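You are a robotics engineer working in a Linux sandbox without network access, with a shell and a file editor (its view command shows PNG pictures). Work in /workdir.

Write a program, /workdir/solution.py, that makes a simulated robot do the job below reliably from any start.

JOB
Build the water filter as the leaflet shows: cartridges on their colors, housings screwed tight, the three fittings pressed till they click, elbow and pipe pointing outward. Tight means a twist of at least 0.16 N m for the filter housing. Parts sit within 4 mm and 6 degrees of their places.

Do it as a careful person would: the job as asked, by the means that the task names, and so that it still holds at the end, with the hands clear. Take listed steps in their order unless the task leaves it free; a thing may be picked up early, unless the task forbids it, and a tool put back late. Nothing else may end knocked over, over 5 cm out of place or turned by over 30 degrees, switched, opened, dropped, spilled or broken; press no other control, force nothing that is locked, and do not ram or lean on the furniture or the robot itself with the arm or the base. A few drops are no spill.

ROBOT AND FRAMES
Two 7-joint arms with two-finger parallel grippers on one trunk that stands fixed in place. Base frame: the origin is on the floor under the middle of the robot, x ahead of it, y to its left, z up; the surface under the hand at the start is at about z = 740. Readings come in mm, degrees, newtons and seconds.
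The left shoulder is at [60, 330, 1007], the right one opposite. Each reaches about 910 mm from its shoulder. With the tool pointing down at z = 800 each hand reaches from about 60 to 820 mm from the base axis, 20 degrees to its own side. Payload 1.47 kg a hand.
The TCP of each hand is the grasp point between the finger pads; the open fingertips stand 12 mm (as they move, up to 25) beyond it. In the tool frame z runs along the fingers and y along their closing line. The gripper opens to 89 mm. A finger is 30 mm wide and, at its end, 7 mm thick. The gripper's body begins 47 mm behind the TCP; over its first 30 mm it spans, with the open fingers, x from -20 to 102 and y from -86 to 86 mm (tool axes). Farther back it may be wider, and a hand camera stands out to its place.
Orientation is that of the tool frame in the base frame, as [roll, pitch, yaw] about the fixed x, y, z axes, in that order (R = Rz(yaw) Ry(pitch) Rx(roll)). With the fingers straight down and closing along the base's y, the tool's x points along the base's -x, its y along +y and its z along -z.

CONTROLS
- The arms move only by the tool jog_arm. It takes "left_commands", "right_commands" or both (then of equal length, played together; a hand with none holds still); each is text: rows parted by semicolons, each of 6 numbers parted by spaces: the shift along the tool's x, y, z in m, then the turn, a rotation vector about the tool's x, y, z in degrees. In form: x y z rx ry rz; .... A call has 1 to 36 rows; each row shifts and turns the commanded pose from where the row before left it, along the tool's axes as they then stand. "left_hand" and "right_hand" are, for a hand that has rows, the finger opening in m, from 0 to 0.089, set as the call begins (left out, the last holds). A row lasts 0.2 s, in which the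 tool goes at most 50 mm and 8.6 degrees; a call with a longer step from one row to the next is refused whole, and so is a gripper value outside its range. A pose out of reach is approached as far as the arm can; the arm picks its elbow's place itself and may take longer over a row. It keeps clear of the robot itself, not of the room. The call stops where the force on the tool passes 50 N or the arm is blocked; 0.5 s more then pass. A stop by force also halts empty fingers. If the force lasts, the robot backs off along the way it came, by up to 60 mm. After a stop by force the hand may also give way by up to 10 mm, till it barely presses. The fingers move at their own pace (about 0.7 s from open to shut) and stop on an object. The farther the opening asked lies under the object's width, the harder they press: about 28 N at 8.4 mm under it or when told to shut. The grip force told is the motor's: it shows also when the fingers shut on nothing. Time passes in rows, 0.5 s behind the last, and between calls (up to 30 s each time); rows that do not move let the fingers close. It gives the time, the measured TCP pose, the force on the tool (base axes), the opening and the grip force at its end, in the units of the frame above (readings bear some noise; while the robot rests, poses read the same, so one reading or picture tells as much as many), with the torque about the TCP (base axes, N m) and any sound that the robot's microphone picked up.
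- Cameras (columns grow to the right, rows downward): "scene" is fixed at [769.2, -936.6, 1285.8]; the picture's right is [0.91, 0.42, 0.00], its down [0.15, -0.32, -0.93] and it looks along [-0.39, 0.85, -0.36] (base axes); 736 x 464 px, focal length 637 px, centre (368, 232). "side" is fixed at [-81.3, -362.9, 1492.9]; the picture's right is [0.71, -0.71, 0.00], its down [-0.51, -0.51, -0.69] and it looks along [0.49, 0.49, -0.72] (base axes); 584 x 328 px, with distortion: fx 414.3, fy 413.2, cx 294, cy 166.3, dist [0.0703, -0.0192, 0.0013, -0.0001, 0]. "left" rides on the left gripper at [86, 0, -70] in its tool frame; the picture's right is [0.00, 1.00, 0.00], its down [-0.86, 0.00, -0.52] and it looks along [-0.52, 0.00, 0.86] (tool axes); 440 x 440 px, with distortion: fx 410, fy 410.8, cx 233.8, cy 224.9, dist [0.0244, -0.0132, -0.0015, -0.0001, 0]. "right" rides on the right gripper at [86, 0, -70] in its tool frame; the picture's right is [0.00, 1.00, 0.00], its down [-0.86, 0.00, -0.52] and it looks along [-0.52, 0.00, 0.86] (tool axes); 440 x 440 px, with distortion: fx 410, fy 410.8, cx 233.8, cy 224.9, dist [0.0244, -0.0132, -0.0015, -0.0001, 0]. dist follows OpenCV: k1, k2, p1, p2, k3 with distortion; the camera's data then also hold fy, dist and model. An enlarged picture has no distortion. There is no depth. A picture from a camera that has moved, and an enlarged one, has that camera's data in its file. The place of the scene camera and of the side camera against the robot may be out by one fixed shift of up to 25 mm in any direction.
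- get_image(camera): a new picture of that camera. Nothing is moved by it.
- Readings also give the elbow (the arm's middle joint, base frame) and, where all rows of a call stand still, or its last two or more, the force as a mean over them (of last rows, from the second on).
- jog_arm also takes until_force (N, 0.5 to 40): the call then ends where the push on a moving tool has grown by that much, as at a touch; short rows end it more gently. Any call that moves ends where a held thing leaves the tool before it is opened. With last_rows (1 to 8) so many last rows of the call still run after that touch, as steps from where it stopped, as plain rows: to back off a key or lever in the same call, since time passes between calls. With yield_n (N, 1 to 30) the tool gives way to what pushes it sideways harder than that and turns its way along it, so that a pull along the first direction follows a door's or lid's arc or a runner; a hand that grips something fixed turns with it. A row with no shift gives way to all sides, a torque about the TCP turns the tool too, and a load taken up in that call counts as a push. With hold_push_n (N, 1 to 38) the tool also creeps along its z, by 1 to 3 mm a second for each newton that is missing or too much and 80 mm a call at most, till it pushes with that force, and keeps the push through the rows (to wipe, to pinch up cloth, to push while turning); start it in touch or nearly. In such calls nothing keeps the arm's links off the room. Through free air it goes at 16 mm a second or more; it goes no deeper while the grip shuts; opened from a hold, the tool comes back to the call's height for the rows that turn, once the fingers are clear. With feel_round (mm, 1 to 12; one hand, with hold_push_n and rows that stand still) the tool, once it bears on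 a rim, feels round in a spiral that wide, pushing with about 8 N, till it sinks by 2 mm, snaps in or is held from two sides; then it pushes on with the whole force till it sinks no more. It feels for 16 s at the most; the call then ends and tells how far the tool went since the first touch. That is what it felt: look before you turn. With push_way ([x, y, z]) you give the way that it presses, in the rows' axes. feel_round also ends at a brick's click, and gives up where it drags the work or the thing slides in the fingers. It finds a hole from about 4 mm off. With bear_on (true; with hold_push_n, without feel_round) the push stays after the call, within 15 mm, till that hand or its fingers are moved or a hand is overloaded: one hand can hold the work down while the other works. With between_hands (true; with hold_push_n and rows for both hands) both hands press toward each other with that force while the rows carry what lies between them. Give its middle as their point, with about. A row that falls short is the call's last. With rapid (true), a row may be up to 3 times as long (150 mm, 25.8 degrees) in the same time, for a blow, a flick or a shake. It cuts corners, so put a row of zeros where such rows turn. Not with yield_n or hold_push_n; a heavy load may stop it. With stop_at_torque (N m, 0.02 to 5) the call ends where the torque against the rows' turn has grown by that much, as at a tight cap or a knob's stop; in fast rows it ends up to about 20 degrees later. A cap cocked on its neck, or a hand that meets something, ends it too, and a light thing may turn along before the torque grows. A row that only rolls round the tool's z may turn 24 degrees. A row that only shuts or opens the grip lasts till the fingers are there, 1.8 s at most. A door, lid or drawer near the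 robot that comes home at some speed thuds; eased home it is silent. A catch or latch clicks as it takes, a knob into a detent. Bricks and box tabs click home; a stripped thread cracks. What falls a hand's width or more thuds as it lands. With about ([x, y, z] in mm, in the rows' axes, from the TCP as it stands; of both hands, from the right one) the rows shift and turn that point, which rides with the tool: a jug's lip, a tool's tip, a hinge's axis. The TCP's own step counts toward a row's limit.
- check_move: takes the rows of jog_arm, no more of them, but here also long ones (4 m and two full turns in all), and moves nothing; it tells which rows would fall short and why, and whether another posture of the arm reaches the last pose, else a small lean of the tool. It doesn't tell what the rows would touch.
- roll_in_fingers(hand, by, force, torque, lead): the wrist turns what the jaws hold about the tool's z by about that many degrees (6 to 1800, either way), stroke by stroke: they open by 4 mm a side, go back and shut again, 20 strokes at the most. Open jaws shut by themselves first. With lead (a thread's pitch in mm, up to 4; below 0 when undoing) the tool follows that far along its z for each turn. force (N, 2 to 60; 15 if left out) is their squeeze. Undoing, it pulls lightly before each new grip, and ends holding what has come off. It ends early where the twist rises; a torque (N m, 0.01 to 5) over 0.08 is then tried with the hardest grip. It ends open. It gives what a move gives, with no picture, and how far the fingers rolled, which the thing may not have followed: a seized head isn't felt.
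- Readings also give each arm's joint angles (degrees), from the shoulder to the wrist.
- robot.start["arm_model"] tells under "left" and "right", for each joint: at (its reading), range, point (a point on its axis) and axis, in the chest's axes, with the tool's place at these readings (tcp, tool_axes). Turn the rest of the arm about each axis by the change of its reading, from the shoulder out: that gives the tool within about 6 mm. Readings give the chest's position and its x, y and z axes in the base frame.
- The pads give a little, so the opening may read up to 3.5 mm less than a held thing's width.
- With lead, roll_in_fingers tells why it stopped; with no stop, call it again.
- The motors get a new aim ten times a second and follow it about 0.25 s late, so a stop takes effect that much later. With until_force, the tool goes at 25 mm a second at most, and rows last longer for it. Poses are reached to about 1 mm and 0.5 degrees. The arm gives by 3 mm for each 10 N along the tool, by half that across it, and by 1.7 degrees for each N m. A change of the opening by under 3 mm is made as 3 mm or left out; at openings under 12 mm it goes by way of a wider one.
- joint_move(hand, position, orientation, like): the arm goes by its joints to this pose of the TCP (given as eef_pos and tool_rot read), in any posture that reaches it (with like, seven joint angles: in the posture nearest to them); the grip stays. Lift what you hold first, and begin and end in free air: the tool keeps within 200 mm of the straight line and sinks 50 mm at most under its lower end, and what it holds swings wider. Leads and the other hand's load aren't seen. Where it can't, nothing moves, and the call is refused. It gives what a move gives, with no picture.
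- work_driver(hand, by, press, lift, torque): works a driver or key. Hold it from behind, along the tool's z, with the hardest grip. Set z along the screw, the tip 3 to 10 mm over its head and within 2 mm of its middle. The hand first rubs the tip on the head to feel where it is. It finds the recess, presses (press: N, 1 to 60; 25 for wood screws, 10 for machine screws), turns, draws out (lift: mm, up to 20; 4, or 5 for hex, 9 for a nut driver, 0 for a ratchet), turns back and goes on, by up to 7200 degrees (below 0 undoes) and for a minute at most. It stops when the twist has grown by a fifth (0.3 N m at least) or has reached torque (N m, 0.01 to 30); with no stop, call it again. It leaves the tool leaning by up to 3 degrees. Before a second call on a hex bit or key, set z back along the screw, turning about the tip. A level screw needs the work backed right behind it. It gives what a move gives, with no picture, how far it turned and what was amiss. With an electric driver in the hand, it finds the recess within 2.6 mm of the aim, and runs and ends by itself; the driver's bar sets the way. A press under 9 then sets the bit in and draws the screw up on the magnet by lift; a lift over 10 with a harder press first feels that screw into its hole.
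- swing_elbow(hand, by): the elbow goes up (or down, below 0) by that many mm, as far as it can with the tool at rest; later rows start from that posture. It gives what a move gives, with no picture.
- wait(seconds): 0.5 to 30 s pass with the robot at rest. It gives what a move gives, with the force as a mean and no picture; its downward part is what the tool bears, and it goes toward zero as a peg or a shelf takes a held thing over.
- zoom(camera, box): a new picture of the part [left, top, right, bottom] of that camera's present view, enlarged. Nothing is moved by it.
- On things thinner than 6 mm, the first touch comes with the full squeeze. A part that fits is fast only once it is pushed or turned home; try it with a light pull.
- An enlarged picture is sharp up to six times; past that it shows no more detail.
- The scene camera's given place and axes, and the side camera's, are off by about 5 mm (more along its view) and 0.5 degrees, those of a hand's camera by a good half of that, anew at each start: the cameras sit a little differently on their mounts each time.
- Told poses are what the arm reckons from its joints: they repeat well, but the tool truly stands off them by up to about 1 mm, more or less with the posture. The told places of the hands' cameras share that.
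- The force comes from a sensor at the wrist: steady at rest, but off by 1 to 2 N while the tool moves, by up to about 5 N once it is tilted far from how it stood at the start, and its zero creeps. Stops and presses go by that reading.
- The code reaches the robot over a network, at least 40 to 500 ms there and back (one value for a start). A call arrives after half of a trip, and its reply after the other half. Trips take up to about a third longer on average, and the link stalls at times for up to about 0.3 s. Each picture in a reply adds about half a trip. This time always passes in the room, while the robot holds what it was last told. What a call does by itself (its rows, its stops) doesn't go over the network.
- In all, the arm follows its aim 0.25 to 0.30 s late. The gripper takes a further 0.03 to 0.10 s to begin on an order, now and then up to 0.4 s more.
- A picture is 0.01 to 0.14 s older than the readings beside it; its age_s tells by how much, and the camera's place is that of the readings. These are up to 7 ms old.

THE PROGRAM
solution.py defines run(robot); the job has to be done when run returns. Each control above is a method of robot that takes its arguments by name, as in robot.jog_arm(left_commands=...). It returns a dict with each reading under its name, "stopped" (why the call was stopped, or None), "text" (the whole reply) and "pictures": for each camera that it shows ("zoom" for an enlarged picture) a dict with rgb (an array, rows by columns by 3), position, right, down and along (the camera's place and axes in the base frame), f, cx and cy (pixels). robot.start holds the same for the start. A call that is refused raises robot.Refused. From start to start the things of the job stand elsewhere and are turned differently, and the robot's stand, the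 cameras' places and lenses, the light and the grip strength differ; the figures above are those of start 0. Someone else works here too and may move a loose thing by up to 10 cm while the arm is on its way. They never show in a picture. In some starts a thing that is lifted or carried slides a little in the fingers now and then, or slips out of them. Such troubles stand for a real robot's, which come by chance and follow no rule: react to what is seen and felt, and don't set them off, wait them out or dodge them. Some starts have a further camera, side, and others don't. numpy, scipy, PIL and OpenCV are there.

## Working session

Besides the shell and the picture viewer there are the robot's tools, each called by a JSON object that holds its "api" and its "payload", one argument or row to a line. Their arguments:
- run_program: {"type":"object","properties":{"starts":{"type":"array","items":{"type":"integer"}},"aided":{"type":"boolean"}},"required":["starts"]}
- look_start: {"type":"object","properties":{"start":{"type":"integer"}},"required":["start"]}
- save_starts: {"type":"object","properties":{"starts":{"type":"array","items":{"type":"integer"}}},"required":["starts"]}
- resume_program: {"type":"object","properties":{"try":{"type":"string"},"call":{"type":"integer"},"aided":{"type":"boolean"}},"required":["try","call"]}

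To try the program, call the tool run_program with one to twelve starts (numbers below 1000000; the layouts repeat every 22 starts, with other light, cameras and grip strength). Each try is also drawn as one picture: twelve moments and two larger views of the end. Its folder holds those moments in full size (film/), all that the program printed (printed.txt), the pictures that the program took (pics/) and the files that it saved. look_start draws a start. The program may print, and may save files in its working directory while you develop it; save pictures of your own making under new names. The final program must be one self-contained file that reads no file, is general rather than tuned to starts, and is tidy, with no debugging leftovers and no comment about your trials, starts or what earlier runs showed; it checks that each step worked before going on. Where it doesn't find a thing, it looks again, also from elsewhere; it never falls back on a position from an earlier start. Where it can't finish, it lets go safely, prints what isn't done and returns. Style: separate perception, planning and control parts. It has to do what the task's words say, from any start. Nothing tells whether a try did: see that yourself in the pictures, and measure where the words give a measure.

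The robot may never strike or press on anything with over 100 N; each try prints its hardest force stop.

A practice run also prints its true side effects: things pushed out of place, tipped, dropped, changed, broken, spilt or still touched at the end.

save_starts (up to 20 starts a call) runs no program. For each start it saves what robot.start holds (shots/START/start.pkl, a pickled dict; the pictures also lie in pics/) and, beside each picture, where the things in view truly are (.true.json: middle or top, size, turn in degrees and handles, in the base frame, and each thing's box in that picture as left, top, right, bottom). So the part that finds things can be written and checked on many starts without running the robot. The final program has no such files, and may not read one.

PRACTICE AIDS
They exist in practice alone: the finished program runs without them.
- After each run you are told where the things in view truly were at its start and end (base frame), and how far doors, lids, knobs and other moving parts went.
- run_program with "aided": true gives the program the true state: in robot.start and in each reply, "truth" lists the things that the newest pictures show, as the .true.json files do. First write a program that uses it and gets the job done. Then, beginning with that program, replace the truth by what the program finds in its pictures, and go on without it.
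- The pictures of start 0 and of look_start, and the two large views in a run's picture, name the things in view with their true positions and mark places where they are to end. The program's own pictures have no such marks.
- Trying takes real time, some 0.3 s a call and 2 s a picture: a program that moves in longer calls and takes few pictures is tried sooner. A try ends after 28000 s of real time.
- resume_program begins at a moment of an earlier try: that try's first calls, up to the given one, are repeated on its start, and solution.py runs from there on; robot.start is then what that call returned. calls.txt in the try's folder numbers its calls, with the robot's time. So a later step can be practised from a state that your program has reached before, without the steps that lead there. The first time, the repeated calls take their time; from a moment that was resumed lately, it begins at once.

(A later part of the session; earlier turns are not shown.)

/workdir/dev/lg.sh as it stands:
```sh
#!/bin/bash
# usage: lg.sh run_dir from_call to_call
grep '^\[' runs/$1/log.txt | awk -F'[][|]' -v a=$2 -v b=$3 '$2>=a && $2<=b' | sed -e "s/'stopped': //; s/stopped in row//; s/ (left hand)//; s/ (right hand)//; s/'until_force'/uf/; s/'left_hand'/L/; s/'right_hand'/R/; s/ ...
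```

```bash
cd /workdir; cat src/40_vision.py; sed -n 1,400p src/45_finder.py
```

```text
# =============================================================================
# Perception: pictures and the fitting of edges
# =============================================================================

HUES = {"blue": (130, 30, 0.4), "green": (-160, 35, 0.16), "red": (-24, 16, 0.5),
        "orange": (-63, 12, 0.6), "yellow": (-83, 9, 0.7)}    # angle, width, least chroma


class Camera:
    """How a hand's camera really sits, and which tones grey things have in its pictures."""

    def __init__(self):
        self.correction = np.eye(4)
        self.grey = np.array([5.1, 0, 0], np.float32)


class View:
    """One picture of a hand's camera, freed of distortion."""

    def __init__(self, picture, camera, tool, opening):
        self.camera, self.tool, self.opening = camera, tool, opening
        self.focal, self.centre = picture["f"], np.array([picture["cx"], picture["cy"]]) - 0.5
        self.rgb, self.size = picture["rgb"], np.array(picture["rgb"].shape[1::-1])
        if "dist" in picture:
            told, plain = (np.array([[self.focal, 0, self.centre[0]], [0, fy, self.centre[1]], Z])
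                           for fy in (picture.get("fy", self.focal), self.focal))
            grid = cv2.initUndistortRectifyMap(told, np.array(picture["dist"], float), None, plain,
                                               tuple(self.size), cv2.CV_32FC1)
            self.rgb = cv2.remap(self.rgb, *grid, cv2.INTER_CUBIC, borderMode=cv2.BORDER_REPLICATE)
        self.fingers = [link.moved(tool) for link in finger_solids(round(opening))[:6]]
        self._tones = {}

    @property
    def pose(self):
        return self.tool @ CAMERA_IN_TOOL @ self.camera.correction

    @property
    def eye(self):
        return self.pose[:3, 3]

    def project(self, points):
        """The points' pixels and depths."""
        pose = self.pose
        local = (points - pose[:3, 3]) @ pose[:3, :3]
        depth = np.maximum(local[..., 2], 1.0)
        return local[..., :2] * (self.focal / depth[..., None]) + self.centre, depth

    def shows(self, points, screens=(), border=4):
        """Which points lie in the picture, hidden by neither the fingers nor the screens."""
        pixels, _ = self.project(points)
        shown = ((pixels > border) & (pixels < self.size - 1 - border)).all(-1)
        if shown.any():
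            eye, middle = self.eye, points[shown].mean(0)
            spread = np.linalg.norm(points[shown] - middle, axis=1).max()
            sight = Cylinder(eye, middle, spread)
            for screen in [*self.fingers, *screens]:
                if sight.distance(screen.centre) < screen.reach + spread:
                    shown &= ~screen.hides(points, eye)
        return shown

    def tones(self, blur):
        """Log brightness and two log colour ratios, so that shade changes only the first."""
        if blur not in self._tones:
            smooth = cv2.GaussianBlur(self.rgb.astype(np.float32), (0, 0), blur)
            red, green, blue = np.log(smooth + 10).transpose(2, 0, 1)
            self._tones[blur] = np.dstack([(red + green + blue) / 3, red - green,
                                           blue - (red + green) / 2])
        return self._tones[blur]

    def likeness(self, colour):
        """For each pixel, from 0 to 1, how well it has this colour."""
        light, redness, blueness = (self.tones(1.0) - self.camera.grey).transpose(2, 0, 1)
        chroma = np.hypot(redness, blueness)
        if colour in HUES:
            angle, width, least = HUES[colour]
            off = np.abs(wrap(np.degrees(np.arctan2(blueness, redness)) - angle))
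            return ramp(off, 1.6 * width, width) * ramp(chroma, 0.5 * least, least)
        bright = {"white": ramp(light, -1.2, -0.7), "black": ramp(light, -0.4, -0.9), "steel": 1}
        return bright[colour] * ramp(chroma, 0.45, 0.3) * (1 - 0.8 * self.likeness("green"))


def sample(image, pixels):
    """The image's values at an array of pixels of shape (rows, columns, 2)."""
    pixels = np.ascontiguousarray(pixels, np.float32)
    return cv2.remap(image, pixels, None, cv2.INTER_LINEAR, borderMode=cv2.BORDER_REPLICATE)


@dataclass
class Matches:
    """A shape's edge points, each with the line in a picture on which it was found."""
    view: View
    points: np.ndarray
    normals: np.ndarray
    goals: np.ndarray
    strength: np.ndarray

    def misses(self, pose):
        """How far each point lies from its line, in mm, and how a world shift changes that."""
        points, camera = apply(pose, self.points), self.view.pose
        pixels, depth = self.view.project(points)
        local = (points - camera[:3, 3]) @ camera[:3, :3]
        slope = np.c_[self.normals, -(self.normals * local[:, :2]).sum(1) / depth]
        miss = (self.goals - (pixels * self.normals).sum(1)) * depth / self.view.focal
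        return miss, slope @ camera[:3, :3].T, points


def match_edges(view, shape, pose, spread, screens=()):
    """Looks across each of the shape's edges for a step in the picture, about `spread` mm far."""
    if not view.shows(apply(pose, shape.fixed[::4, 0])).any():
        return None
    local, tangents = shape.edges(apply(inverse(pose), view.eye))
    shown = view.shows(apply(pose, local), screens)
    if shown.sum() < 6:
        return None
    local, tangents = local[shown], tangents[shown]
    pixels, depth = view.project(apply(pose, local))
    along = unit(view.project(apply(pose, local + 0.1 * tangents))[0] - pixels)
    normals = np.c_[along[:, 1], -along[:, 0]]
    scale = view.focal / np.median(depth)
    width = max(spread * scale, 1.2)
    blur = float(min((0.7, 1.0, 1.6, 2.5), key=lambda blur: abs(blur - 0.2 * width)))
    pitch = max(0.5, blur / 2)
    offsets = np.arange(-np.ceil(2.5 * width / pitch) - 2, np.ceil(2.5 * width / pitch) + 3) * pitch
    across = pixels[:, None] + offsets[:, None] * normals[:, None]
    tones, lane = view.tones(blur), np.clip(0.6 * scale, 1.0, 3.0)
    profile = sum(sample(tones, across + k * lane * along[:, None]) for k in (-1, 0, 1)) / 3
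    slope = (profile[:, 2:] - profile[:, :-2]) * np.array([0.7, 1, 1]) / (2 * pitch)
    step = np.linalg.norm(slope, axis=2) * 2.5 * np.hypot(blur, 0.9)
    before, middle, after = step[:, :-2], step[:, 1:-1], step[:, 2:]
    strength = middle ** 2 / (middle ** 2 + 0.12 ** 2) * (middle >= np.maximum(before, after))
    merit = strength * middle ** 0.3 * np.exp(-0.5 * (offsets[2:-2] / width) ** 2)
    best = np.arange(len(local)), merit.argmax(1)
    bend = np.maximum(2 * middle[best] - before[best] - after[best], 1e-6)
    found = offsets[2:-2][best[1]] + pitch * np.clip(0.5 * (after - before)[best] / bend, -1, 1)
    return Matches(view, local, normals, (pixels * normals).sum(1) + found, strength[best])


@dataclass
class Belief:
    """A pose with its uncertainty along and about the axes of a frame (mm, then degrees)."""
    pose: np.ndarray
    sigma: tuple
    axes: np.ndarray = field(default_factory=lambda: np.eye(3))
    hinge: np.ndarray = None        # the point of the shape that it turns about, if not its middle

    def information(self):
        frame = np.kron(np.eye(2), self.axes)
        return frame @ np.diag(np.r_[self.sigma[:3], np.radians(self.sigma[3:])] ** -2.0) @ frame.T


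def fit_pose(shape, belief, views, spreads, screens=(), start=None):
    """Lays the shape's edges on those in the pictures, looking less far in each round."""
    pose, prior = belief.pose if start is None else start, belief.information()
    hinge = shape.middle if belief.hinge is None else belief.hinge
    for spread in spreads:
        found = [m for m in (match_edges(v, shape, pose, spread, screens) for v in views) if m]
        for tolerance in (1.0, 0.7, 0.5):
            pivot = apply(pose, hinge)
            normal, pull = prior.copy(), prior @ difference(belief.pose, pose, hinge)
            for matches in found:
                miss, slope, points = matches.misses(pose)
                rows = np.c_[slope, np.cross(points - pivot, slope)]
                noise = 0.3 + np.linalg.norm(pivot - matches.view.eye) / 300
                outlier = miss / (tolerance * max(spread, noise))
                weight = (matches.strength / (1 + outlier ** 2) ** 2
                          * min(1, 80 / len(miss)) / noise ** 2)
                normal += rows.T @ (rows * weight[:, None])
                pull += rows.T @ (miss * weight)
            pose = nudged(pose, np.linalg.solve(normal, pull), pivot)
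    return pose


def edge_support(shape, pose, views, screens=()):
    """How well the pictures bear out the shape's edges in all its zones, and how many were tried.

    Edges that run in a rare direction, like the ends of a rod, count for more.
    """
    sums, counts = np.zeros((2, len(shape.zones)))
    for view in views:
        tolerance = 0.4 + np.linalg.norm(apply(pose, shape.middle) - view.eye) / 400
        matches = match_edges(view, shape, pose, tolerance, screens)
        if matches:
            zone = np.linalg.norm(matches.points[:, None] - shape.zones, axis=2).argmin(1)
            rarity = 1 / (0.1 + ((matches.normals @ matches.normals.T) ** 2).mean(1))
            rarity /= rarity.mean()
            fit = matches.strength * np.exp(-0.5 * (matches.misses(pose)[0] / tolerance) ** 2)
            np.add.at(sums, zone, rarity * fit)
            np.add.at(counts, zone, rarity)
    if not counts.any():
        return 0.0, 0
    means = (sums + 0.5) / (counts + 2)
    return float(np.exp(np.average(np.log(means), weights=np.sqrt(counts)))), round(counts.sum())


def calibrate(camera, views):
    """Learns the camera's grey from the table, and its true place from the hand's own fingers."""
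    tones = np.vstack([view.tones(1.0)[::5, ::5].reshape(-1, 3) for view in views])
    bright = tones[tones[:, 0] > np.percentile(tones[:, 0], 50)]
    plain = bright[(np.abs(bright[:, 1:] - [0.04, -0.1]) < [0.15, 0.3]).all(1)]
    if len(plain) > 100:
        camera.grey = np.median(plain, axis=0)

    camera.correction = np.eye(4)
    own = [copy.copy(view) for view in views]
    for view in own:
        view.tool, view.fingers = np.eye(4), []
    shape = finger_shape(np.median([view.opening for view in views]))
    belief = Belief(np.eye(4), (3, 3, 3, 0.25, 0.25, 0.25))
    fits = [fit_pose(shape, belief, own, (2.5, 1.5, 0.8, 0.4), start=shift(offset))
            for offset in (0 * X, 3 * X, -3 * X, 3 * Y, -3 * Y, 4 * Z, -4 * Z)]
    seen = max(fits, key=lambda pose: edge_support(shape, pose, own))
    camera.correction = inverse(CAMERA_IN_TOOL) @ inverse(seen) @ CAMERA_IN_TOOL

# =============================================================================
# Perception: the model of the table, and finding things on it
# =============================================================================

LEAST_RATING = 0.36     # a thing that the pictures show less well than this isn't there
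SURE_RATING = 0.5


@dataclass(eq=False)
class Thing:
    kind: Kind
    pose: np.ndarray = None         # None while it isn't known where the thing is
    mounted: bool = False           # it sits in its place on the base
    wound: float = 0.0              # how far it has been screwed down
    fast: bool = False              # it is tight or has clicked
    doubted: bool = False           # it has to be looked for before it is handled
    refuted: list = field(default_factory=list)     # poses that a closer look didn't bear out

    @property
    def solids(self):
        return [solid.moved(self.pose) for solid in self.kind.shape.solids]

    @property
    def points(self):
        return apply(self.pose, self.kind.shape.points)

    @property
    def middle(self):
        return apply(self.pose, self.kind.shape.middle)


class World:
    """Where the things are believed to be."""

    def __init__(self):
        self.board, self.leaflet, self.base = Thing(BOARD), Thing(LEAFLET), Thing(BASE)
        self.holder, self.parts = Thing(HOLDER), [Thing(kind) for kind in PARTS]

    def loads(self, thing):
        """The parts that are mounted on a thing."""
        return [part for part in self.parts if part.mounted and thing is self.base]

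    def put(self, thing, pose):
        """Notes where a thing is, and so where the things are that it carries."""
        if thing is self.board:
            self.holder.pose = pose @ shift(PIPE_HOLDER)
        for part in self.loads(thing):
            part.pose = pose @ inverse(thing.pose) @ part.pose
        thing.pose, thing.doubted = pose, False

    def things(self, but=()):
        return [thing for thing in (self.board, self.holder, self.leaflet, self.base, *self.parts)
                if thing.pose is not None and thing not in but]

    def solids(self, but=()):
        """What stands on the table and on the board, the board's own holders included."""
        return [solid for thing in self.things(but) for solid in thing.solids[thing is self.board:]]

    def appearance(self, thing):
        """The thing's kind as it looks with what is mounted on it, and the solids that may hide it."""
        kind, loads = thing.kind, self.loads(thing)
        if loads:
            kind = replace(kind, shape=kind.shape.carrying(
                [(part.kind.shape, inverse(thing.pose) @ part.pose) for part in loads]))
        return kind, self.solids(but=(thing, *loads))

    def floor(self, points, kind):
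        """The height of the table, the board, the base's plate or a socket's rim under the points."""
        height = np.full(points.shape[:-1], TABLE_TOP)
        for top, half in ((self.board, BOARD_HALF), (self.base, BASE_HALF)):
            if kind.name in (top.kind.name, LEAFLET.name):
                break
            if top.pose is not None:
                local = apply(inverse(top.pose), points)[..., :2]
                height = np.where((np.abs(local) <= half).all(-1), top.pose[2, 3], height)
                for socket in SOCKETS if top is self.base else ():
                    height += NECK_HEIGHT * (np.abs(np.linalg.norm(local - socket[:2], axis=-1) - 22.5) < 2.5)
        return height

    def plausibility(self, thing, pose):
        """0 for a pose off the table or inside another thing; less than 1 if it is unlikely."""
        if thing is self.board:
            return 1.0
        points = apply(pose, thing.kind.shape.points)
        centre, others = points.mean(0), self.things(but=(thing, self.board, self.holder, *self.loads(thing)))
        gaps = np.min([np.full(len(points), 99.0), *(solid.distance(points) for other in others
                                                     for solid in other.solids[:1 if other is self.base else None])], 0)
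        inside = gaps < -4
        for housing in (other for other in others if other.kind is HOUSING):
            inside &= HOUSING_BORE.moved(housing.pose).distance(points) > 0
        if inside.mean() > 0.03 or apply(inverse(self.board.pose), centre)[1] < -BOARD_HALF[1] - TABLE_RIM:
            return 0.0
        contacts = np.float32(points[(gaps < 4) | (points[:, 2] - self.floor(points, thing.kind) < 4), :2])
        borne = len(contacts) and cv2.pointPolygonTest(cv2.convexHull(contacts), centre[:2].tolist(), True) > -12
        doubts = sum(mismatch(thing.kind, pose, other) < 12 for other in thing.refuted)
        doubts += any(angle_between(pose[2, :3], rest[2, :3]) < 45 for rest in thing.kind.rare_rests)
        return (1.0 if borne else 0.8) * 0.75 ** doubts

    def settled(self, kind, pose):
        """The pose raised or lowered till the thing touches what is under it."""
        points = apply(pose, kind.shape.points)
        return shift(0, 0, (self.floor(points, kind) - points[:, 2]).max()) @ pose


class Evidence:
    """A picture prepared for trying very many poses against it."""

    DIRECTIONS = 8

    def __init__(self, view, colour, screens, tolerance):
        self.view, self.colour = view, view.likeness(colour)
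        rows, columns = np.gradient(view.tones(1.0) * np.float32([0.7, 1, 1]), axis=(0, 1))
        xx, yy, xy = (columns ** 2).sum(2), (rows ** 2).sum(2), (rows * columns).sum(2)
        strength = (xx + yy) / (xx + yy + 0.035 ** 2)
        along = np.arctan2(2 * xy, xx - yy) + np.pi
        self.scale = view.focal / (view.eye[2] - TABLE_TOP)
        pixels = tolerance * self.scale
        disc = cv2.getStructuringElement(cv2.MORPH_ELLIPSE, (2 * round(0.6 * pixels) + 1,) * 2)
        self.edges = np.stack([cv2.GaussianBlur(cv2.dilate(
            np.float32(strength * ramp(np.cos(along - angle), 0.2, 0.9)), disc), (0, 0), pixels / 2)
            for angle in np.linspace(0, 2 * np.pi, self.DIRECTIONS, False)])
        self.clear = np.ones(self.colour.shape, np.uint8)
        for screen in [*view.fingers, *screens]:
            outline, depth = view.project(screen.surface(screen.reach / 3))
            if (depth > 20).any():
                cv2.fillConvexPoly(self.clear, cv2.convexHull(np.int32(outline[depth > 20])), 0)
        self.clear[[0, -1]] = self.clear[:, [0, -1]] = 0

    def _locate(self, places, offsets):
        pose, view = self.view.pose, self.view
        local = (np.float32((places - pose[:3, 3]) @ pose[:3, :3]).T[:, :, None]
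                 + np.float32(offsets @ pose[:3, :3]).T[:, None])
        rays = local[:2] / np.maximum(local[2], 1)
        column, row = (np.clip(rays[k] * view.focal + np.float32(view.centre[k] + 0.5), 0,
                               view.size[k] - 1).astype(np.int32) for k in (0, 1))
        return rays, row, column

    def colour_at(self, places, offsets):
        """For each place, the sum of the colour's likeness at the offsets, and how many show."""
        _, row, column = self._locate(places, offsets)
        clear = self.clear[row, column]
        return np.array([(self.colour[row, column] * clear).sum(1), clear.sum(1)])

    def busy_at(self, places, offset, radius):
        """For each place, how full of edges the picture is around the offset."""
        size = 2 * round(radius * self.scale) + 1
        _, row, column = self._locate(places, offset)
        return cv2.blur(self.edges.max(0) * self.clear, (size, size))[row, column][:, 0]

    def edges_at(self, places, offsets, tangents):
        """The same for the strength of edges that run along the tangents."""
        rays, row, column = self._locate(places, offsets)
        x, y, z = np.float32(tangents @ self.view.pose[:3, :3]).T
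        angle = np.arctan2(y - rays[1] * z, x - rays[0] * z)
        direction = np.rint(angle * (self.DIRECTIONS / np.pi)).astype(np.int32) % self.DIRECTIONS
        clear = self.clear[row, column]
        return np.array([(self.edges[direction, row, column] * clear).sum(1), clear.sum(1)])


@dataclass
class Search:
    """Where to look for a thing's middle, and how finely."""
    low: np.ndarray
    high: np.ndarray
    step: float = 3.0
    headings: np.ndarray = field(default_factory=lambda: np.arange(0, 360, 10))

    def around(self, point, reach):
        return replace(self, low=np.maximum(self.low, point - reach), high=np.minimum(self.high, point + reach))


def search_area(world, thing, middle=None, reach=None):
    """The search for a thing around a point, or else wherever it may stand."""
    if thing is world.board:
        return Search(np.array([250, -200, 0]), np.array([750, 350, 0]), 10, np.arange(-100, -79, 2))
    board = world.board.pose[:3, 3]
    if thing is world.leaflet:
        return Search(board + (185, -500, 0), board + (450, 400, 0), 4, np.arange(-130, -49, 3))
    search = Search(board + (-200, -560, 0), board + (400, 560, 0))
    if thing is world.base:
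        search = replace(search, step=6, headings=np.arange(0, 360, 6))
    return search if middle is None else search.around(middle, reach)


def propose(world, kind, rests, views, search, screens, count=16):
    """The likeliest rough poses of a thing, out of all places, rests and headings."""
    shape = kind.shape
    grid = np.stack(np.meshgrid(*(np.arange(low, high, search.step) for low, high
                                  in zip(search.low[:2], search.high[:2])), [0]), -1).reshape(-1, 3)
    grid[:, 2] = world.floor(grid, kind)
    evidence = [Evidence(view, kind.colour, screens, search.step) for view in views]
    found = []
    for rest in rests:
        key = min(shape.spots, key=lambda spot: np.linalg.norm(spot - shape.middle))
        rest = shift(*-apply(rest, key)[:2], -apply(rest, shape.points)[:, 2].min()) @ rest
        key = apply(rest, key)[None]
        places = grid if kind is BOARD else grid[promising(evidence, grid, key, kind)]
        near = [(item, item.view.shows(places + key, border=-30 - 0.4 * np.ptp(shape.points, axis=0).max()))
                for item in evidence]
        marks = thinned(np.stack(shape.edges(apply(inverse(rest), (0, -1, 450))), 1), 60)
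        spots = thinned(shape.spots, 20)
        period = 1 if kind.round and abs(rest[2, 2]) > 0.9 else 180 if kind.reversible else 360
        for angle in search.headings[search.headings < period]:
            pose = turn(Z, angle) @ rest
            edge, colour = np.zeros((2, 2, len(places)))
            for item, shown in near:
                colour[:, shown] += item.colour_at(places[shown], apply(pose, spots))
                edge[:, shown] += item.edges_at(places[shown], apply(pose, marks[:, 0]),
                                                marks[:, 1] @ pose[:3, :3].T)
            score = (edge[0] / (edge[1] + 0.25 * len(marks))
                     * (0.2 + colour[0] / (colour[1] + 0.1 * len(spots))))
            found += [(score[k], shift(places[k]) @ pose) for k in np.argsort(-score)[:12]]
    chosen = []
    for _, pose in sorted(found, key=lambda entry: -entry[0]):
        if len(chosen) < count and all(mismatch(kind, pose, other) > 3 * search.step for other in chosen):
            chosen.append(pose)
    return chosen


def promising(evidence, grid, key, kind):
    """The places where the colour shows; for a thing of no hue, edges have to be near too."""
    keep = np.zeros(len(grid), bool)
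    for item in evidence:
        hopeful = item.colour_at(grid, key)[0] > 0.3
        if kind.colour not in HUES:
            hopeful &= item.busy_at(grid, key, 0.12 * np.ptp(kind.shape.points, axis=0).max()) > 0.25
        keep |= hopeful
    return keep


def mismatch(kind, pose, other):
    """How far apart two poses put the ends of a thing, alike ends counting as the same."""
    low, high = kind.shape.points.min(0), kind.shape.points.max(0)
    ends = [low[2] * Z, high[2] * Z] + ([] if kind.round else [high[0] * X + high[2] * Z, low])
    here, there = apply(pose, ends), apply(other, ends)
    return min(np.linalg.norm(here - there[::way], axis=1).max()
               for way in ((1, -1) if kind.reversible else (1,)))


def colour_support(colour, spots, views, screens=()):
    """The share of the visible spots that have this colour."""
    values = []
    for view in views:
        shown = view.shows(spots, screens)
        if shown.any():
            values += list(sample(view.likeness(colour), view.project(spots[shown])[0][None])[0])
    return float(np.mean(values or [0]))


def rating(kind, pose, views, screens=()):
    """From 0 to 1, how well the pictures show this thing in this pose."""
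    support, count = edge_support(kind.shape, pose, views, screens)
    covers = [solid.moved(pose) for solid in kind.shape.covers]
    colour = colour_support(kind.colour, apply(pose, kind.shape.spots), views, [*screens, *covers])
    return support * count / (count + 10) * (0.25 + 0.75 * colour)


def refine(world, kind, pose, views, screens, spreads):
    """Fits a thing that rests on something: level if the pictures agree, else leaning."""
    shape = kind.shape
    flat = world.settled(kind, nearest_rest(kind, pose))
    if kind not in PARTS:
        return fit_pose(shape, Belief(flat, (20, 20, 0.001, 0.001, 0.001, 30)), views, spreads, screens)
    flat = fit_pose(shape, Belief(flat, (20, 20, 0.2, 0.3, 0.3, 30)), views, spreads, screens)
    leaning = fit_pose(shape, Belief(pose, (20, 20, 6, 12, 12, 30)), views, spreads, screens)
    lowered = world.settled(kind, leaning)
    if abs(lowered[2, 3] - leaning[2, 3]) < 9:
        leaning = fit_pose(shape, Belief(lowered, (20, 20, 1.0, 12, 12, 30)), views, spreads[-2:], screens,
                           start=leaning)
    gain = edge_support(shape, leaning, views, screens)[0] - edge_support(shape, flat, views, screens)[0]
    points = apply(leaning, shape.points)
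    propped = np.ptp(world.floor(points, kind)) > 1 or any(solid.distance(points).min() < 4 for solid in screens)
    return leaning if gain > (0.05 if propped else 0.2) else flat


def nearest_rest(kind, pose):
    """The pose tipped by the least angle into an attitude in which the thing rests."""
    turns = []
    for rest in kind.rests + kind.rare_rests + (UPTURNED,) * kind.reversible:
        up = pose[:3, :3] @ rest[2, :3]
        if kind.round and abs(rest[2, 2]) < 0.5:
            up = unit(Z - pose[:3, 2] * pose[2, 2] + 1e-6 * pose[:3, 0])
        turns.append((angle_between(up, Z), np.cross(up, Z) + 1e-12))
    angle, axis = min(turns, key=lambda entry: entry[0])
    return turn(axis, angle, apply(pose, kind.shape.middle)) @ pose


def leaning_rests(kind):
    """Attitudes in which a part may lie with one end or one side propped up."""
    lying = [rest for rest in kind.rests if abs(rest[2, 2]) < 0.5]
    angles = (18, 40, 65) if kind.reversible else (18, -18, 40, -40, -65, 65)
    pitched = [turn(np.cross(rest[:3, 2], Z), angle) @ rest for rest in lying for angle in angles]
    rolled = [rest @ turn(Z, angle) for rest in lying for angle in (25, -25) if not kind.round]
    return pitched + rolled


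def detect(world, thing, views, search):
    """The thing's best pose in the pictures, with its rating; known things are left out."""
    kind, screens = world.appearance(thing)
    known = world.solids(but=(thing, world.board, *world.loads(thing)))
    known += [] if thing is world.board else [OFF_TABLE.moved(world.board.pose)]
    best = 0.0, None
    for rests in (kind.rests, kind.rare_rests, leaning_rests(kind)):
        if rests and best[0] < SURE_RATING:
            for pose in propose(world, kind, rests, views, search, known):
                pose = refine(world, kind, pose, views, screens, (1.5 * search.step, 3, 2, 1.2, 1))
                score = rating(kind, pose, views, screens) * world.plausibility(thing, pose)
                best = max(best, (score, pose), key=lambda entry: entry[0])
        if rests is kind.rare_rests and best[0] >= LEAST_RATING:
            search = search.around(apply(best[1], kind.shape.middle), 70)
    return best


CLOSE_SPREADS = (4, 2.5, 1.5, 1.0, 0.6)


def track(world, thing, views):
    """The pose of the base or of a loose part near the one believed, with its rating."""
    kind, screens = world.appearance(thing)
    if kind in PARTS:
        pose = refine(world, kind, thing.pose, views, screens, CLOSE_SPREADS)
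    else:
        pose = fit_pose(kind.shape, Belief(thing.pose, (2, 2, 0.001, 0.001, 0.001, 0.6)), views,
                        CLOSE_SPREADS, screens)
    return rating(kind, pose, views, screens), pose


def track_mounted(world, thing, seat, views):
    """The pose of a part that should sit in this seat, with its rating; 0 if it is beside it."""
    kind, screens = thing.kind, world.solids(but=(thing, world.base))
    pose = fit_pose(kind.shape, Belief(seat, (1.5, 1.5, 1, 1.5, 1.5, 10)), views, CLOSE_SPREADS[1:], screens)
    return rating(kind, pose, views, screens) * (np.linalg.norm((pose - seat)[:2, 3]) < 3.5), pose


def fit_held(kind, pose, view):
    """Where the part in the hand is: as it was gripped, or slid or swung if that fits clearly better."""
    closing, pads = view.tool[:3, 1], apply(view.tool, 8 * Z)
    down = unit(closing * closing[2] - Z)
    axes, hinge = np.c_[np.cross(closing, down), closing, down], apply(inverse(pose), pads)
    cases = [(0.0, (0.7, 0.6, 0.4, 0.6, 1.5, 3), pose)]
    cases += [(0.12, (0.7, 0.6, 20, 0.6, 1.5, 3), shift(way * down) @ pose) for way in range(-5, 32, 6)]
    cases += [(0.05, (1.0, 0.6, 1.0, 0.6, 15, 3), turn(closing, angle, pads) @ pose)
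              for angle in (5, -5, 12, -12, 22, -22, 33, -33)]
    fits = [(fit_pose(kind.shape, Belief(pose, sigma, axes, hinge), [view], CLOSE_SPREADS[not doubt:], start=start),
             doubt) for doubt, sigma, start in cases]
    return max(fits, key=lambda fit: edge_support(kind.shape, fit[0], [view])[0] - fit[1])[0]


def socket_colours(world, views):
    """The colours of the sockets' floors, from IN to OUT."""
    screens = world.solids(but=(world.base,))
    ring = 13.5 * np.array([level(angle) for angle in range(0, 360, 20)])
    match = {(k, colour): colour_support(colour, apply(world.base.pose, socket + ring), views, screens)
             for k, socket in enumerate(SOCKETS) for colour in CARTRIDGES}
    return max(itertools.permutations(CARTRIDGES), key=lambda order: sum(map(match.get, enumerate(order))))
```

```bash
cd /workdir; ls runs | tail -20; bash dev/lg.sh 016_start67 480 540 200 | tail -60
```

```text
009_start58
010_start0
010_start1
010_start7
011_start7
012_start0
013_start0
014_start1
014_start2
015_start3
015_start4
015_start5
015_start6
016_start66
016_start67
016_start68
016_start73
016_start74
016_start75
017_start67
[480|929] . jog_ {} [469.2 148.6 963.6] F [-0.1 0.3 -0.1] M [-0.05, -0.01, -0.02] o 24.0 {}
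[482|930] mounted pipe 0.46 [489.4 165.9 850.3] d[0.9 1. 0.2] r[0.4 -0.4 -1.4] head41.5 true[490.0, 166.0, 851.0] tilt0 yaw42.0
[482|930] ADVANCE pipe
[482|930] ALIGN pipe
[482|930] APPROACH right tilt0 w10 h119 play7.0 c0.0 at[470.9 149.2 903.9] z[0.01, 0.01, -1.0] q[49 34 0 80 0 65 8]
[486|937] mounted pipe 0.65 [489.1 165.7 850.3] d[-0.3 -0.3 -0. ] r[-0.8 0.6 1.1] head42.5 true[490.0, 166.0, 851.0] tilt0 yaw42.0
[487|938] . jog_ {} [471.7 149.1 954.6] F [1.1 0.2 -0.3] M [-0.04, 0.15, -0.02] o 24.0 {}
[489|943] . jog_ {uf: 5} [471.4 148.6 904. ] F [0.5 -0.1 -0.2] M [0.01, 0.06, -0.01] o 24.0 {}
[490|944] . jog_ {R: 0.0} [471.4 148.7 903.9] F [0.4 0. -0.3] M [0.01, 0.11, -0.01] o 10.0 {}
[491|945] . jog_ {'stop_at_torque': 0.4} [471.7 148.6 903.9] F [0.3 -0.1 -0.5] M [0.01, 0.04, -0.01] o 10.0 {}
[492|946] . jog_ {R: 0.024} [471.7 148.7 903.9] F [0.3 0. -0.5] M [-0.01, 0.04, -0.02] o 24.0 {}
[493|948] . jog_ {} [471.2 149. 964. ] F [0.4 -0.1 -0.4] M [0.01, 0.06, -0.02] o 24.0 {}
[495|949] mounted pipe 0.66 [483.1 170.2 850.4] d[0.5 -0.3 0.1] r[-0.2 0.3 0.5] head62.3 true[484.0, 172.0, 851.0] tilt0 yaw62.0
[495|949] ADVANCE pipe
[495|949] PRESS pipe
[495|949] APPROACH right tilt40 w10 h69 play5.0 c0.0 at[473.5 144.2 855. ] z[-0.19, 0.61, -0.77] q[35 31 5 102 53 45 -106]
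[496|951] . jog_ {R: 0.02} [471.4 148.9 963.6] F [0.3 0.1 -0.7] M [-0.02, 0.03, -0.02] o 20.0 {}
[500|955] mounted pipe 0.63 [483.3 170.3 850.5] d[0.3 0.1 0.1] r[0.9 -0.7 -0.4] head61.9 true[484.0, 172.0, 851.0] tilt0 yaw62.0
[501|956] . jog_ {} [482.8 112.8 891.8] F [0.5 0.6 0.5] M [-0.11, 0.02, 0.04] o 20.0 {}
[503|961] . jog_ {uf: 5} [473.6 145.5 857.6] F [-0.1 0.2 -0.1] M [-0.02, -0.02, -0.02] o 20.0 {}
[504|962] . jog_ {R: 0.0} [472.8 145.3 857.7] F [-2.3 -0.8 0.7] M [-0.03, 0.26, 0.02] o 10.0 {}
[507|966] . jog_ {uf: 5} [473.1 145.3 857.7] F [-1.5 0. 1. ] M [0.04, 0.12, -0.03] o 10.0 {" 5: TOUCH on the row's line, as far along as the tool got"}
[508|967] . jog_ {} [473.1 145.4 857.5] F [-3.5 -1.8 4.9] M [-0.09, 0.37, 0.0] o 10.0 {}
[509|968] . jog_ {} [473.2 145.3 857.4] F [-3.5 -1.3 7.1] M [-0.1, 0.43, -0.01] o 10.0 {}
[510|970] . jog_ {} [473.3 145.4 857.2] F [-3.7 -2.5 10.1] M [-0.16, 0.51, 0.0] o 10.0 {}
[511|971] . jog_ {} [473.4 145.4 857.2] F [-4.7 -3.8 13.3] M [-0.21, 0.55, 0.0] o 10.0 {}
[512|972] . jog_ {} [473.3 145.3 857.1] F [-4.5 -2.6 15.5] M [-0.25, 0.58, -0.01] o 10.0 {}
[513|973] . jog_ {} [473.3 145.3 857.1] F [-5.7 -4. 18.7] M [-0.3, 0.6, 0.0] o 10.0 {}
[514|974] . jog_ {} [473. 145.3 856.1] F [-5.3 -2.8 19.5] M [-0.29, 0.65, 0.0] o 10.0 {'heard': 'snap'}
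[515|976] . jog_ {} [473. 145.3 856.1] F [-0.7 2. 8.1] M [-0.14, 0.53, 0.02] o 10.0 {}
[516|977] . jog_ {R: 0.02} [473. 145.2 856.4] F [0.1 0.1 -0.1] M [-0.01, 0.01, 0.0] o 19.6 {}
[517|979] . jog_ {} [482. 105.5 895.7] F [-0.1 0.6 -0.2] M [-0.04, 0.0, 0.0] o 19.6 {}
[519|980] mounted pipe 0.58 [483.2 169.9 850.3] d[-0.2 -0.4 -0.2] r[0.2 -0.1 -0.1] head61.9 true[484.0, 172.0, 850.0] tilt0 yaw62.0
[519|980] ADVANCE pipe
[520|984] END real 1643 cpu 100 pics 69
```

```bash
cd /workdir; cat dev/ds.py dev/t_track.py dev/ed.py; cat src/30_robot_model.py | sed -n 1,70p
```

```text
import sys; sys.path.insert(0,'/workdir/dev'); import lib,pickle,json,glob,time; lib.load(globals())
from sheet import sheet
np.set_printoptions(precision=1, suppress=True, linewidth=170); cv2.setNumThreads(1)
def load_views(path):
    cams={h:Camera() for h in HANDS}; out=[]
    for tag,h,d in pickle.load(open(path,'rb')):
        if 'lens' in d:
            pic=dict(rgb=d['rgb'],f=d['focal'][0],fy=d['focal'][1],cx=d['centre'][0]+.5,cy=d['centre'][1]+.5,dist=d['lens'])
        else: pic=d['picture']
        v=View(pic,cams[h],d['tool'],d['opening']); v.tag=tag; v.hand=h
        out.append(v)
    return out,cams
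def overlay(v,items,scale=1.5,gamma=0.8):
    im=cv2.resize((255*(v.rgb/255.)**gamma).astype('u1'),None,fx=scale,fy=scale,interpolation=cv2.INTER_CUBIC)
    for k,(shape,pose) in enumerate(items):
        p,_=shape.edges(apply(inverse(pose),v.eye)); p=apply(pose,p); p=p[v.shows(p)]
        for u in (v.project(p)[0]+.5)*scale-.5: cv2.circle(im,tuple(int(round(x*8)) for x in u),6,[(255,0,255),(0,255,255),(255,255,0)][k%3],-1,cv2.LINE_AA,3)
    return im
def rect(v,o,ex,ey,ur,vr,s,g=5):
    u=np.arange(*ur,1/s); w=np.arange(*vr,1/s); U,V=np.meshgrid(u,w)
    im=cv2.remap(v.rgb,v.project(np.array(o)+U[...,None]*np.array(ex)+V[...,None]*np.array(ey))[0].astype('f4'),None,cv2.INTER_CUBIC)
    im=(255*(im/255.)**0.7).astype('u1')
    for a in range(-600,600,g):
        x=int(round((a-u[0])*s))
        if a%(2*g)==0: cv2.putText(im,str(a),(x-10,12),0,0.38,(255,255,0)); cv2.putText(im,str(a),(0,int((a-w[0])*s)+3),0,0.38,(255,255,0))
        for b in range(-600,600,g): cv2.circle(im,(x,int(round((b-w[0])*s))),1,(255,0,0),-1)
    return im
def true_things(start):
    out=[]
    for s in (start%22,start%22+22):
        for f in glob.glob(f'/workdir/shots/{s}/pics/*.true.json'):
            for t in json.load(open(f))['things']:
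                if not any(o['name']==t['name'] and np.linalg.norm(np.subtract(o['centre'],t['centre']))<10 for o in out): out.append(t)
    return out
def true_of(start,name): return [t for t in true_things(start) if all(w in t['name'] for w in name.split()) and (name=='leaflet' or 'leaflet' not in t['name'])]
DATA=sorted(glob.glob('/workdir/runs/009_start*/shots.pkl'))+sorted(glob.glob('/workdir/runs/008_start*/shots.pkl'))
def start_of(path): return int(path.split('start')[-1].split('/')[0])
def pmap(f,items):
    import multiprocessing as mp
    with mp.get_context('fork').Pool(2) as p:
        for r in p.imap(f,items): yield r
KINDS={k.name:k for k in [BOARD,LEAFLET,BASE,*PARTS]}
def load_world(s):
    w=World(); free=[w.board,w.leaflet,w.base,*w.parts]
    for name,pose in pickle.load(open(f'/workdir/dev/world_{s}.pkl','rb')):
        if name=='holder': continue
        t=next(t for t in free if t.kind.name==name and t.pose is None); w.put(t,pose)
    return w
def survey_views(s):
    vs,cams=load_views([p for p in DATA if start_of(p)==s][0]); vs=[v for v in vs if v.tag=='survey']
    for h in HANDS: calibrate(cams[h],[v for v in vs if v.hand==h])
    return vs
def closeup(vs,P,items,half=90,size=400):
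    v=min(vs,key=lambda v:np.linalg.norm(v.project(np.array(P,float))[0]-[233,190])); sc=size/2/half
    im=overlay(v,items,sc); c=((v.project(np.array(P,float))[0]+.5)*sc).astype(int)
    return np.pad(im,((size,size),(size,size),(0,0)))[c[1]+size//2:c[1]+size*3//2,c[0]+size//2:c[0]+size*3//2]
def load_shots(run):
    out=[]
    for d in pickle.load(open(f'/workdir/runs/{run}/shots.pkl','rb')):
        cam=Camera(); cam.correction=d['correction']; cam.grey=d['grey']
        v=View(dict(rgb=cv2.imdecode(d['rgb'],1),f=d['focal'],cx=d['centre'][0]+.5,cy=d['centre'][1]+.5),cam,d['tool'],d['opening'])
        v.n,v.tag,v.hand,v.truth,v.state,v.load=d['n'],d['tag'],d['hand'],d['truth'],d['world'],d.get('load'); out.append(v)
    for h in HANDS:
        last=[v for v in out if v.hand==h][-1].camera
        for v in out:
            if v.hand==h and not v.camera.correction[:3,3].any(): v.camera=last
    return out
def shot(vs,n): return min(vs,key=lambda v:abs(v.n-n))
def world_of(v):
    w=World()
    for t,(name,pose,seat) in zip((w.board,w.holder,w.leaflet,w.base,*w.parts),v.state): t.pose,t.mounted=pose,seat is not None and seat is not False
    return w
def show(ims,name='a',cols=3):
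    h=max(i.shape[0] for i in ims); w=max(i.shape[1] for i in ims); ims=[np.pad(i,((0,h-i.shape[0]),(0,w-i.shape[1]),(0,0))) for i in ims]
    ims+= [0*ims[0]]*(-len(ims)%cols) if len(ims)>cols else []
    rows=[np.hstack(ims[k:k+cols]) for k in range(0,len(ims),cols)]
    cv2.imwrite(f'/workdir/view/{name}.png',np.vstack(rows)[...,::-1])
def labelled(v,items=None,scale=1.0,text=''):
    w=world_of(v); im=overlay(v,[(t.kind.shape,t.pose) for t in w.things()] if items is None else items,scale)
    cv2.putText(im,f'{v.n} {v.tag} {text}',(4,14),0,.45,(255,255,255),1,cv2.LINE_AA); return im
import os
exec(open('/workdir/dev/t_held.py').read().split('def one')[0])
def one(run):
    out=[]
    for v in load_shots(run):
        if v.tag!='approach': continue
        w=world_of(v); tcp=apply(v.tool,APPROACH*Z); th=min([p for p in w.parts if p.pose is not None],key=lambda p:(np.linalg.norm(p.points-tcp,axis=1).min()-8*(p.kind is HOUSING))); kind=th.kind
        if len(sys.argv)>2 and sys.argv[2] not in kind.name: continue
        t=truth_near(v,kind,th.pose); r,p=track_mounted(w,th,th.pose,[v]) if th.mounted else track(w,th,[v]); d=difference(p,th.pose,kind.shape.middle)
        out.append(f"{run[1:3]}_{run.split('start')[1]}:{v.n} {kind.name[:5]}{'M'*th.mounted} r{r:.2f} d{d[:3]} r{np.degrees(d[3:])} err {t and apply(p,kind.shape.middle)-t['centre']} tilt {angle_between(p[:3,2],Z):.0f}/{t and t['tilt']}")
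    return out
for o in pmap(one,[os.path.basename(r) for r in sorted(glob.glob('/workdir/runs/'+sys.argv[1]))]):
    for l in o: print(' '.join(l.split()).replace('[ ','['))
def sub(f,a,b,c=1):
    f='/workdir/src/'+[n for n in __import__('os').listdir('/workdir/src') if n.startswith(f)][0] if len(f)==2 else f
    s=open(f).read(); assert s.count(a)==c,(f,a,s.count(a)); open(f,'w').write(s.replace(a,b))
def cut(f,a,b,new):
    "replace from a up to (not including) b"
    f='/workdir/src/'+[n for n in __import__('os').listdir('/workdir/src') if n.startswith(f)][0] if len(f)==2 else f
    s=open(f).read(); assert s.count(a)==1,(f,a,s.count(a)); i=s.index(a); j=s.index(b,i+1) if b else len(s); open(f,'w').write(s[:i]+new+s[j:])

# =============================================================================
# The robot's model
# =============================================================================

HANDS = ("left", "right")
FULL_OPENING = 89.0
FINGERS_DOWN = make_pose(np.diag([-1.0, 1.0, -1.0]))
CAMERA_IN_TOOL = shift(86, 0, -70) @ turn(Y, -31.13) @ turn(Z, 90)


def camera_tool(eye, along, down):
    """The tool's pose in which its camera looks from the eye, with about this way down its picture."""
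    right = unit(np.cross(down, along))
    return make_pose(np.c_[right, np.cross(along, right), along], eye) @ inverse(CAMERA_IN_TOOL)


def in_sight(tool, point):
    """Whether the hand's camera has the point well within its picture."""
    *across, depth = apply(inverse(tool @ CAMERA_IN_TOOL), point)
    return np.abs(across).max() < 0.47 * depth


def linkage_angle(opening):
    """How far the fingers' links (55 mm long) lean outward, in radians."""
    return np.arcsin((opening / 2 - 9.0) / 55.0)


def fingertip(opening):
    """How far the fingertips stand beyond the TCP."""
    return 55.0 * np.cos(linkage_angle(opening)) - 30.0


def _bar(start, end, width, thickness):
    """A link in the tool's y-z plane."""
    start, end = np.r_[0, start], np.r_[0, end]
    along = unit(end - start)
    frame = make_pose(np.c_[X, np.cross(along, X), along], start)
    size = np.linalg.norm(end - start)
    return Box((-width / 2, -thickness / 2, -3), (width / 2, thickness / 2, size + 3), frame)


@lru_cache(maxsize=None)
def finger_solids(opening):
    """Both pads first, then the other links of the fingers, in the tool frame."""
    gap, tip, lean = opening / 2, fingertip(opening), linkage_angle(opening)
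    elbow = np.array([35, -91]) + 47 * np.array([np.sin(lean + 0.55), np.cos(lean + 0.55)])
    finger = [Box((-16, gap, tip - 38), (16, gap + 7, tip)),
              Box((-8, gap + 7, tip - 45), (8, gap + 13.5, tip - 12)),
              _bar((20, -76), (gap + 11, tip - 46), 32, 12),
              _bar((gap + 11, tip - 46), (gap + 26, tip - 61), 18, 16),
              _bar(elbow, (gap + 26, tip - 61), 14, 14),
              _bar((35, -91), elbow, 14, 14)]
    return [solid for link in finger for solid in (link, link.moved(turn(Z, 180)))]


def finger_shape(opening):
    """The edges of the fingertips that the hand's own camera sees against the room."""
    gap, tip = opening / 2, fingertip(opening)
    shape = Shape(0.7, finger_solids(round(opening))[:2], spots=[])
    for side in (1, -1):
        mirror = np.array([1, side, 1])
        for start, end, free in (((-14.45, gap, tip - 5), (-14.45, gap, tip - 22), -X),
                                 ((-10.5, gap, tip - 1.5), (10.5, gap, tip - 1.5), Z),
                                 ((13.55, gap + 2.8, tip), (13.55, gap + 6, tip), Z),
                                 ((16.1, gap + 6.7, tip - 3), (16.1, gap + 6.7, tip - 16), Y)):
            shape.line(mirror * start, mirror * end, mirror * free)
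    return shape
```

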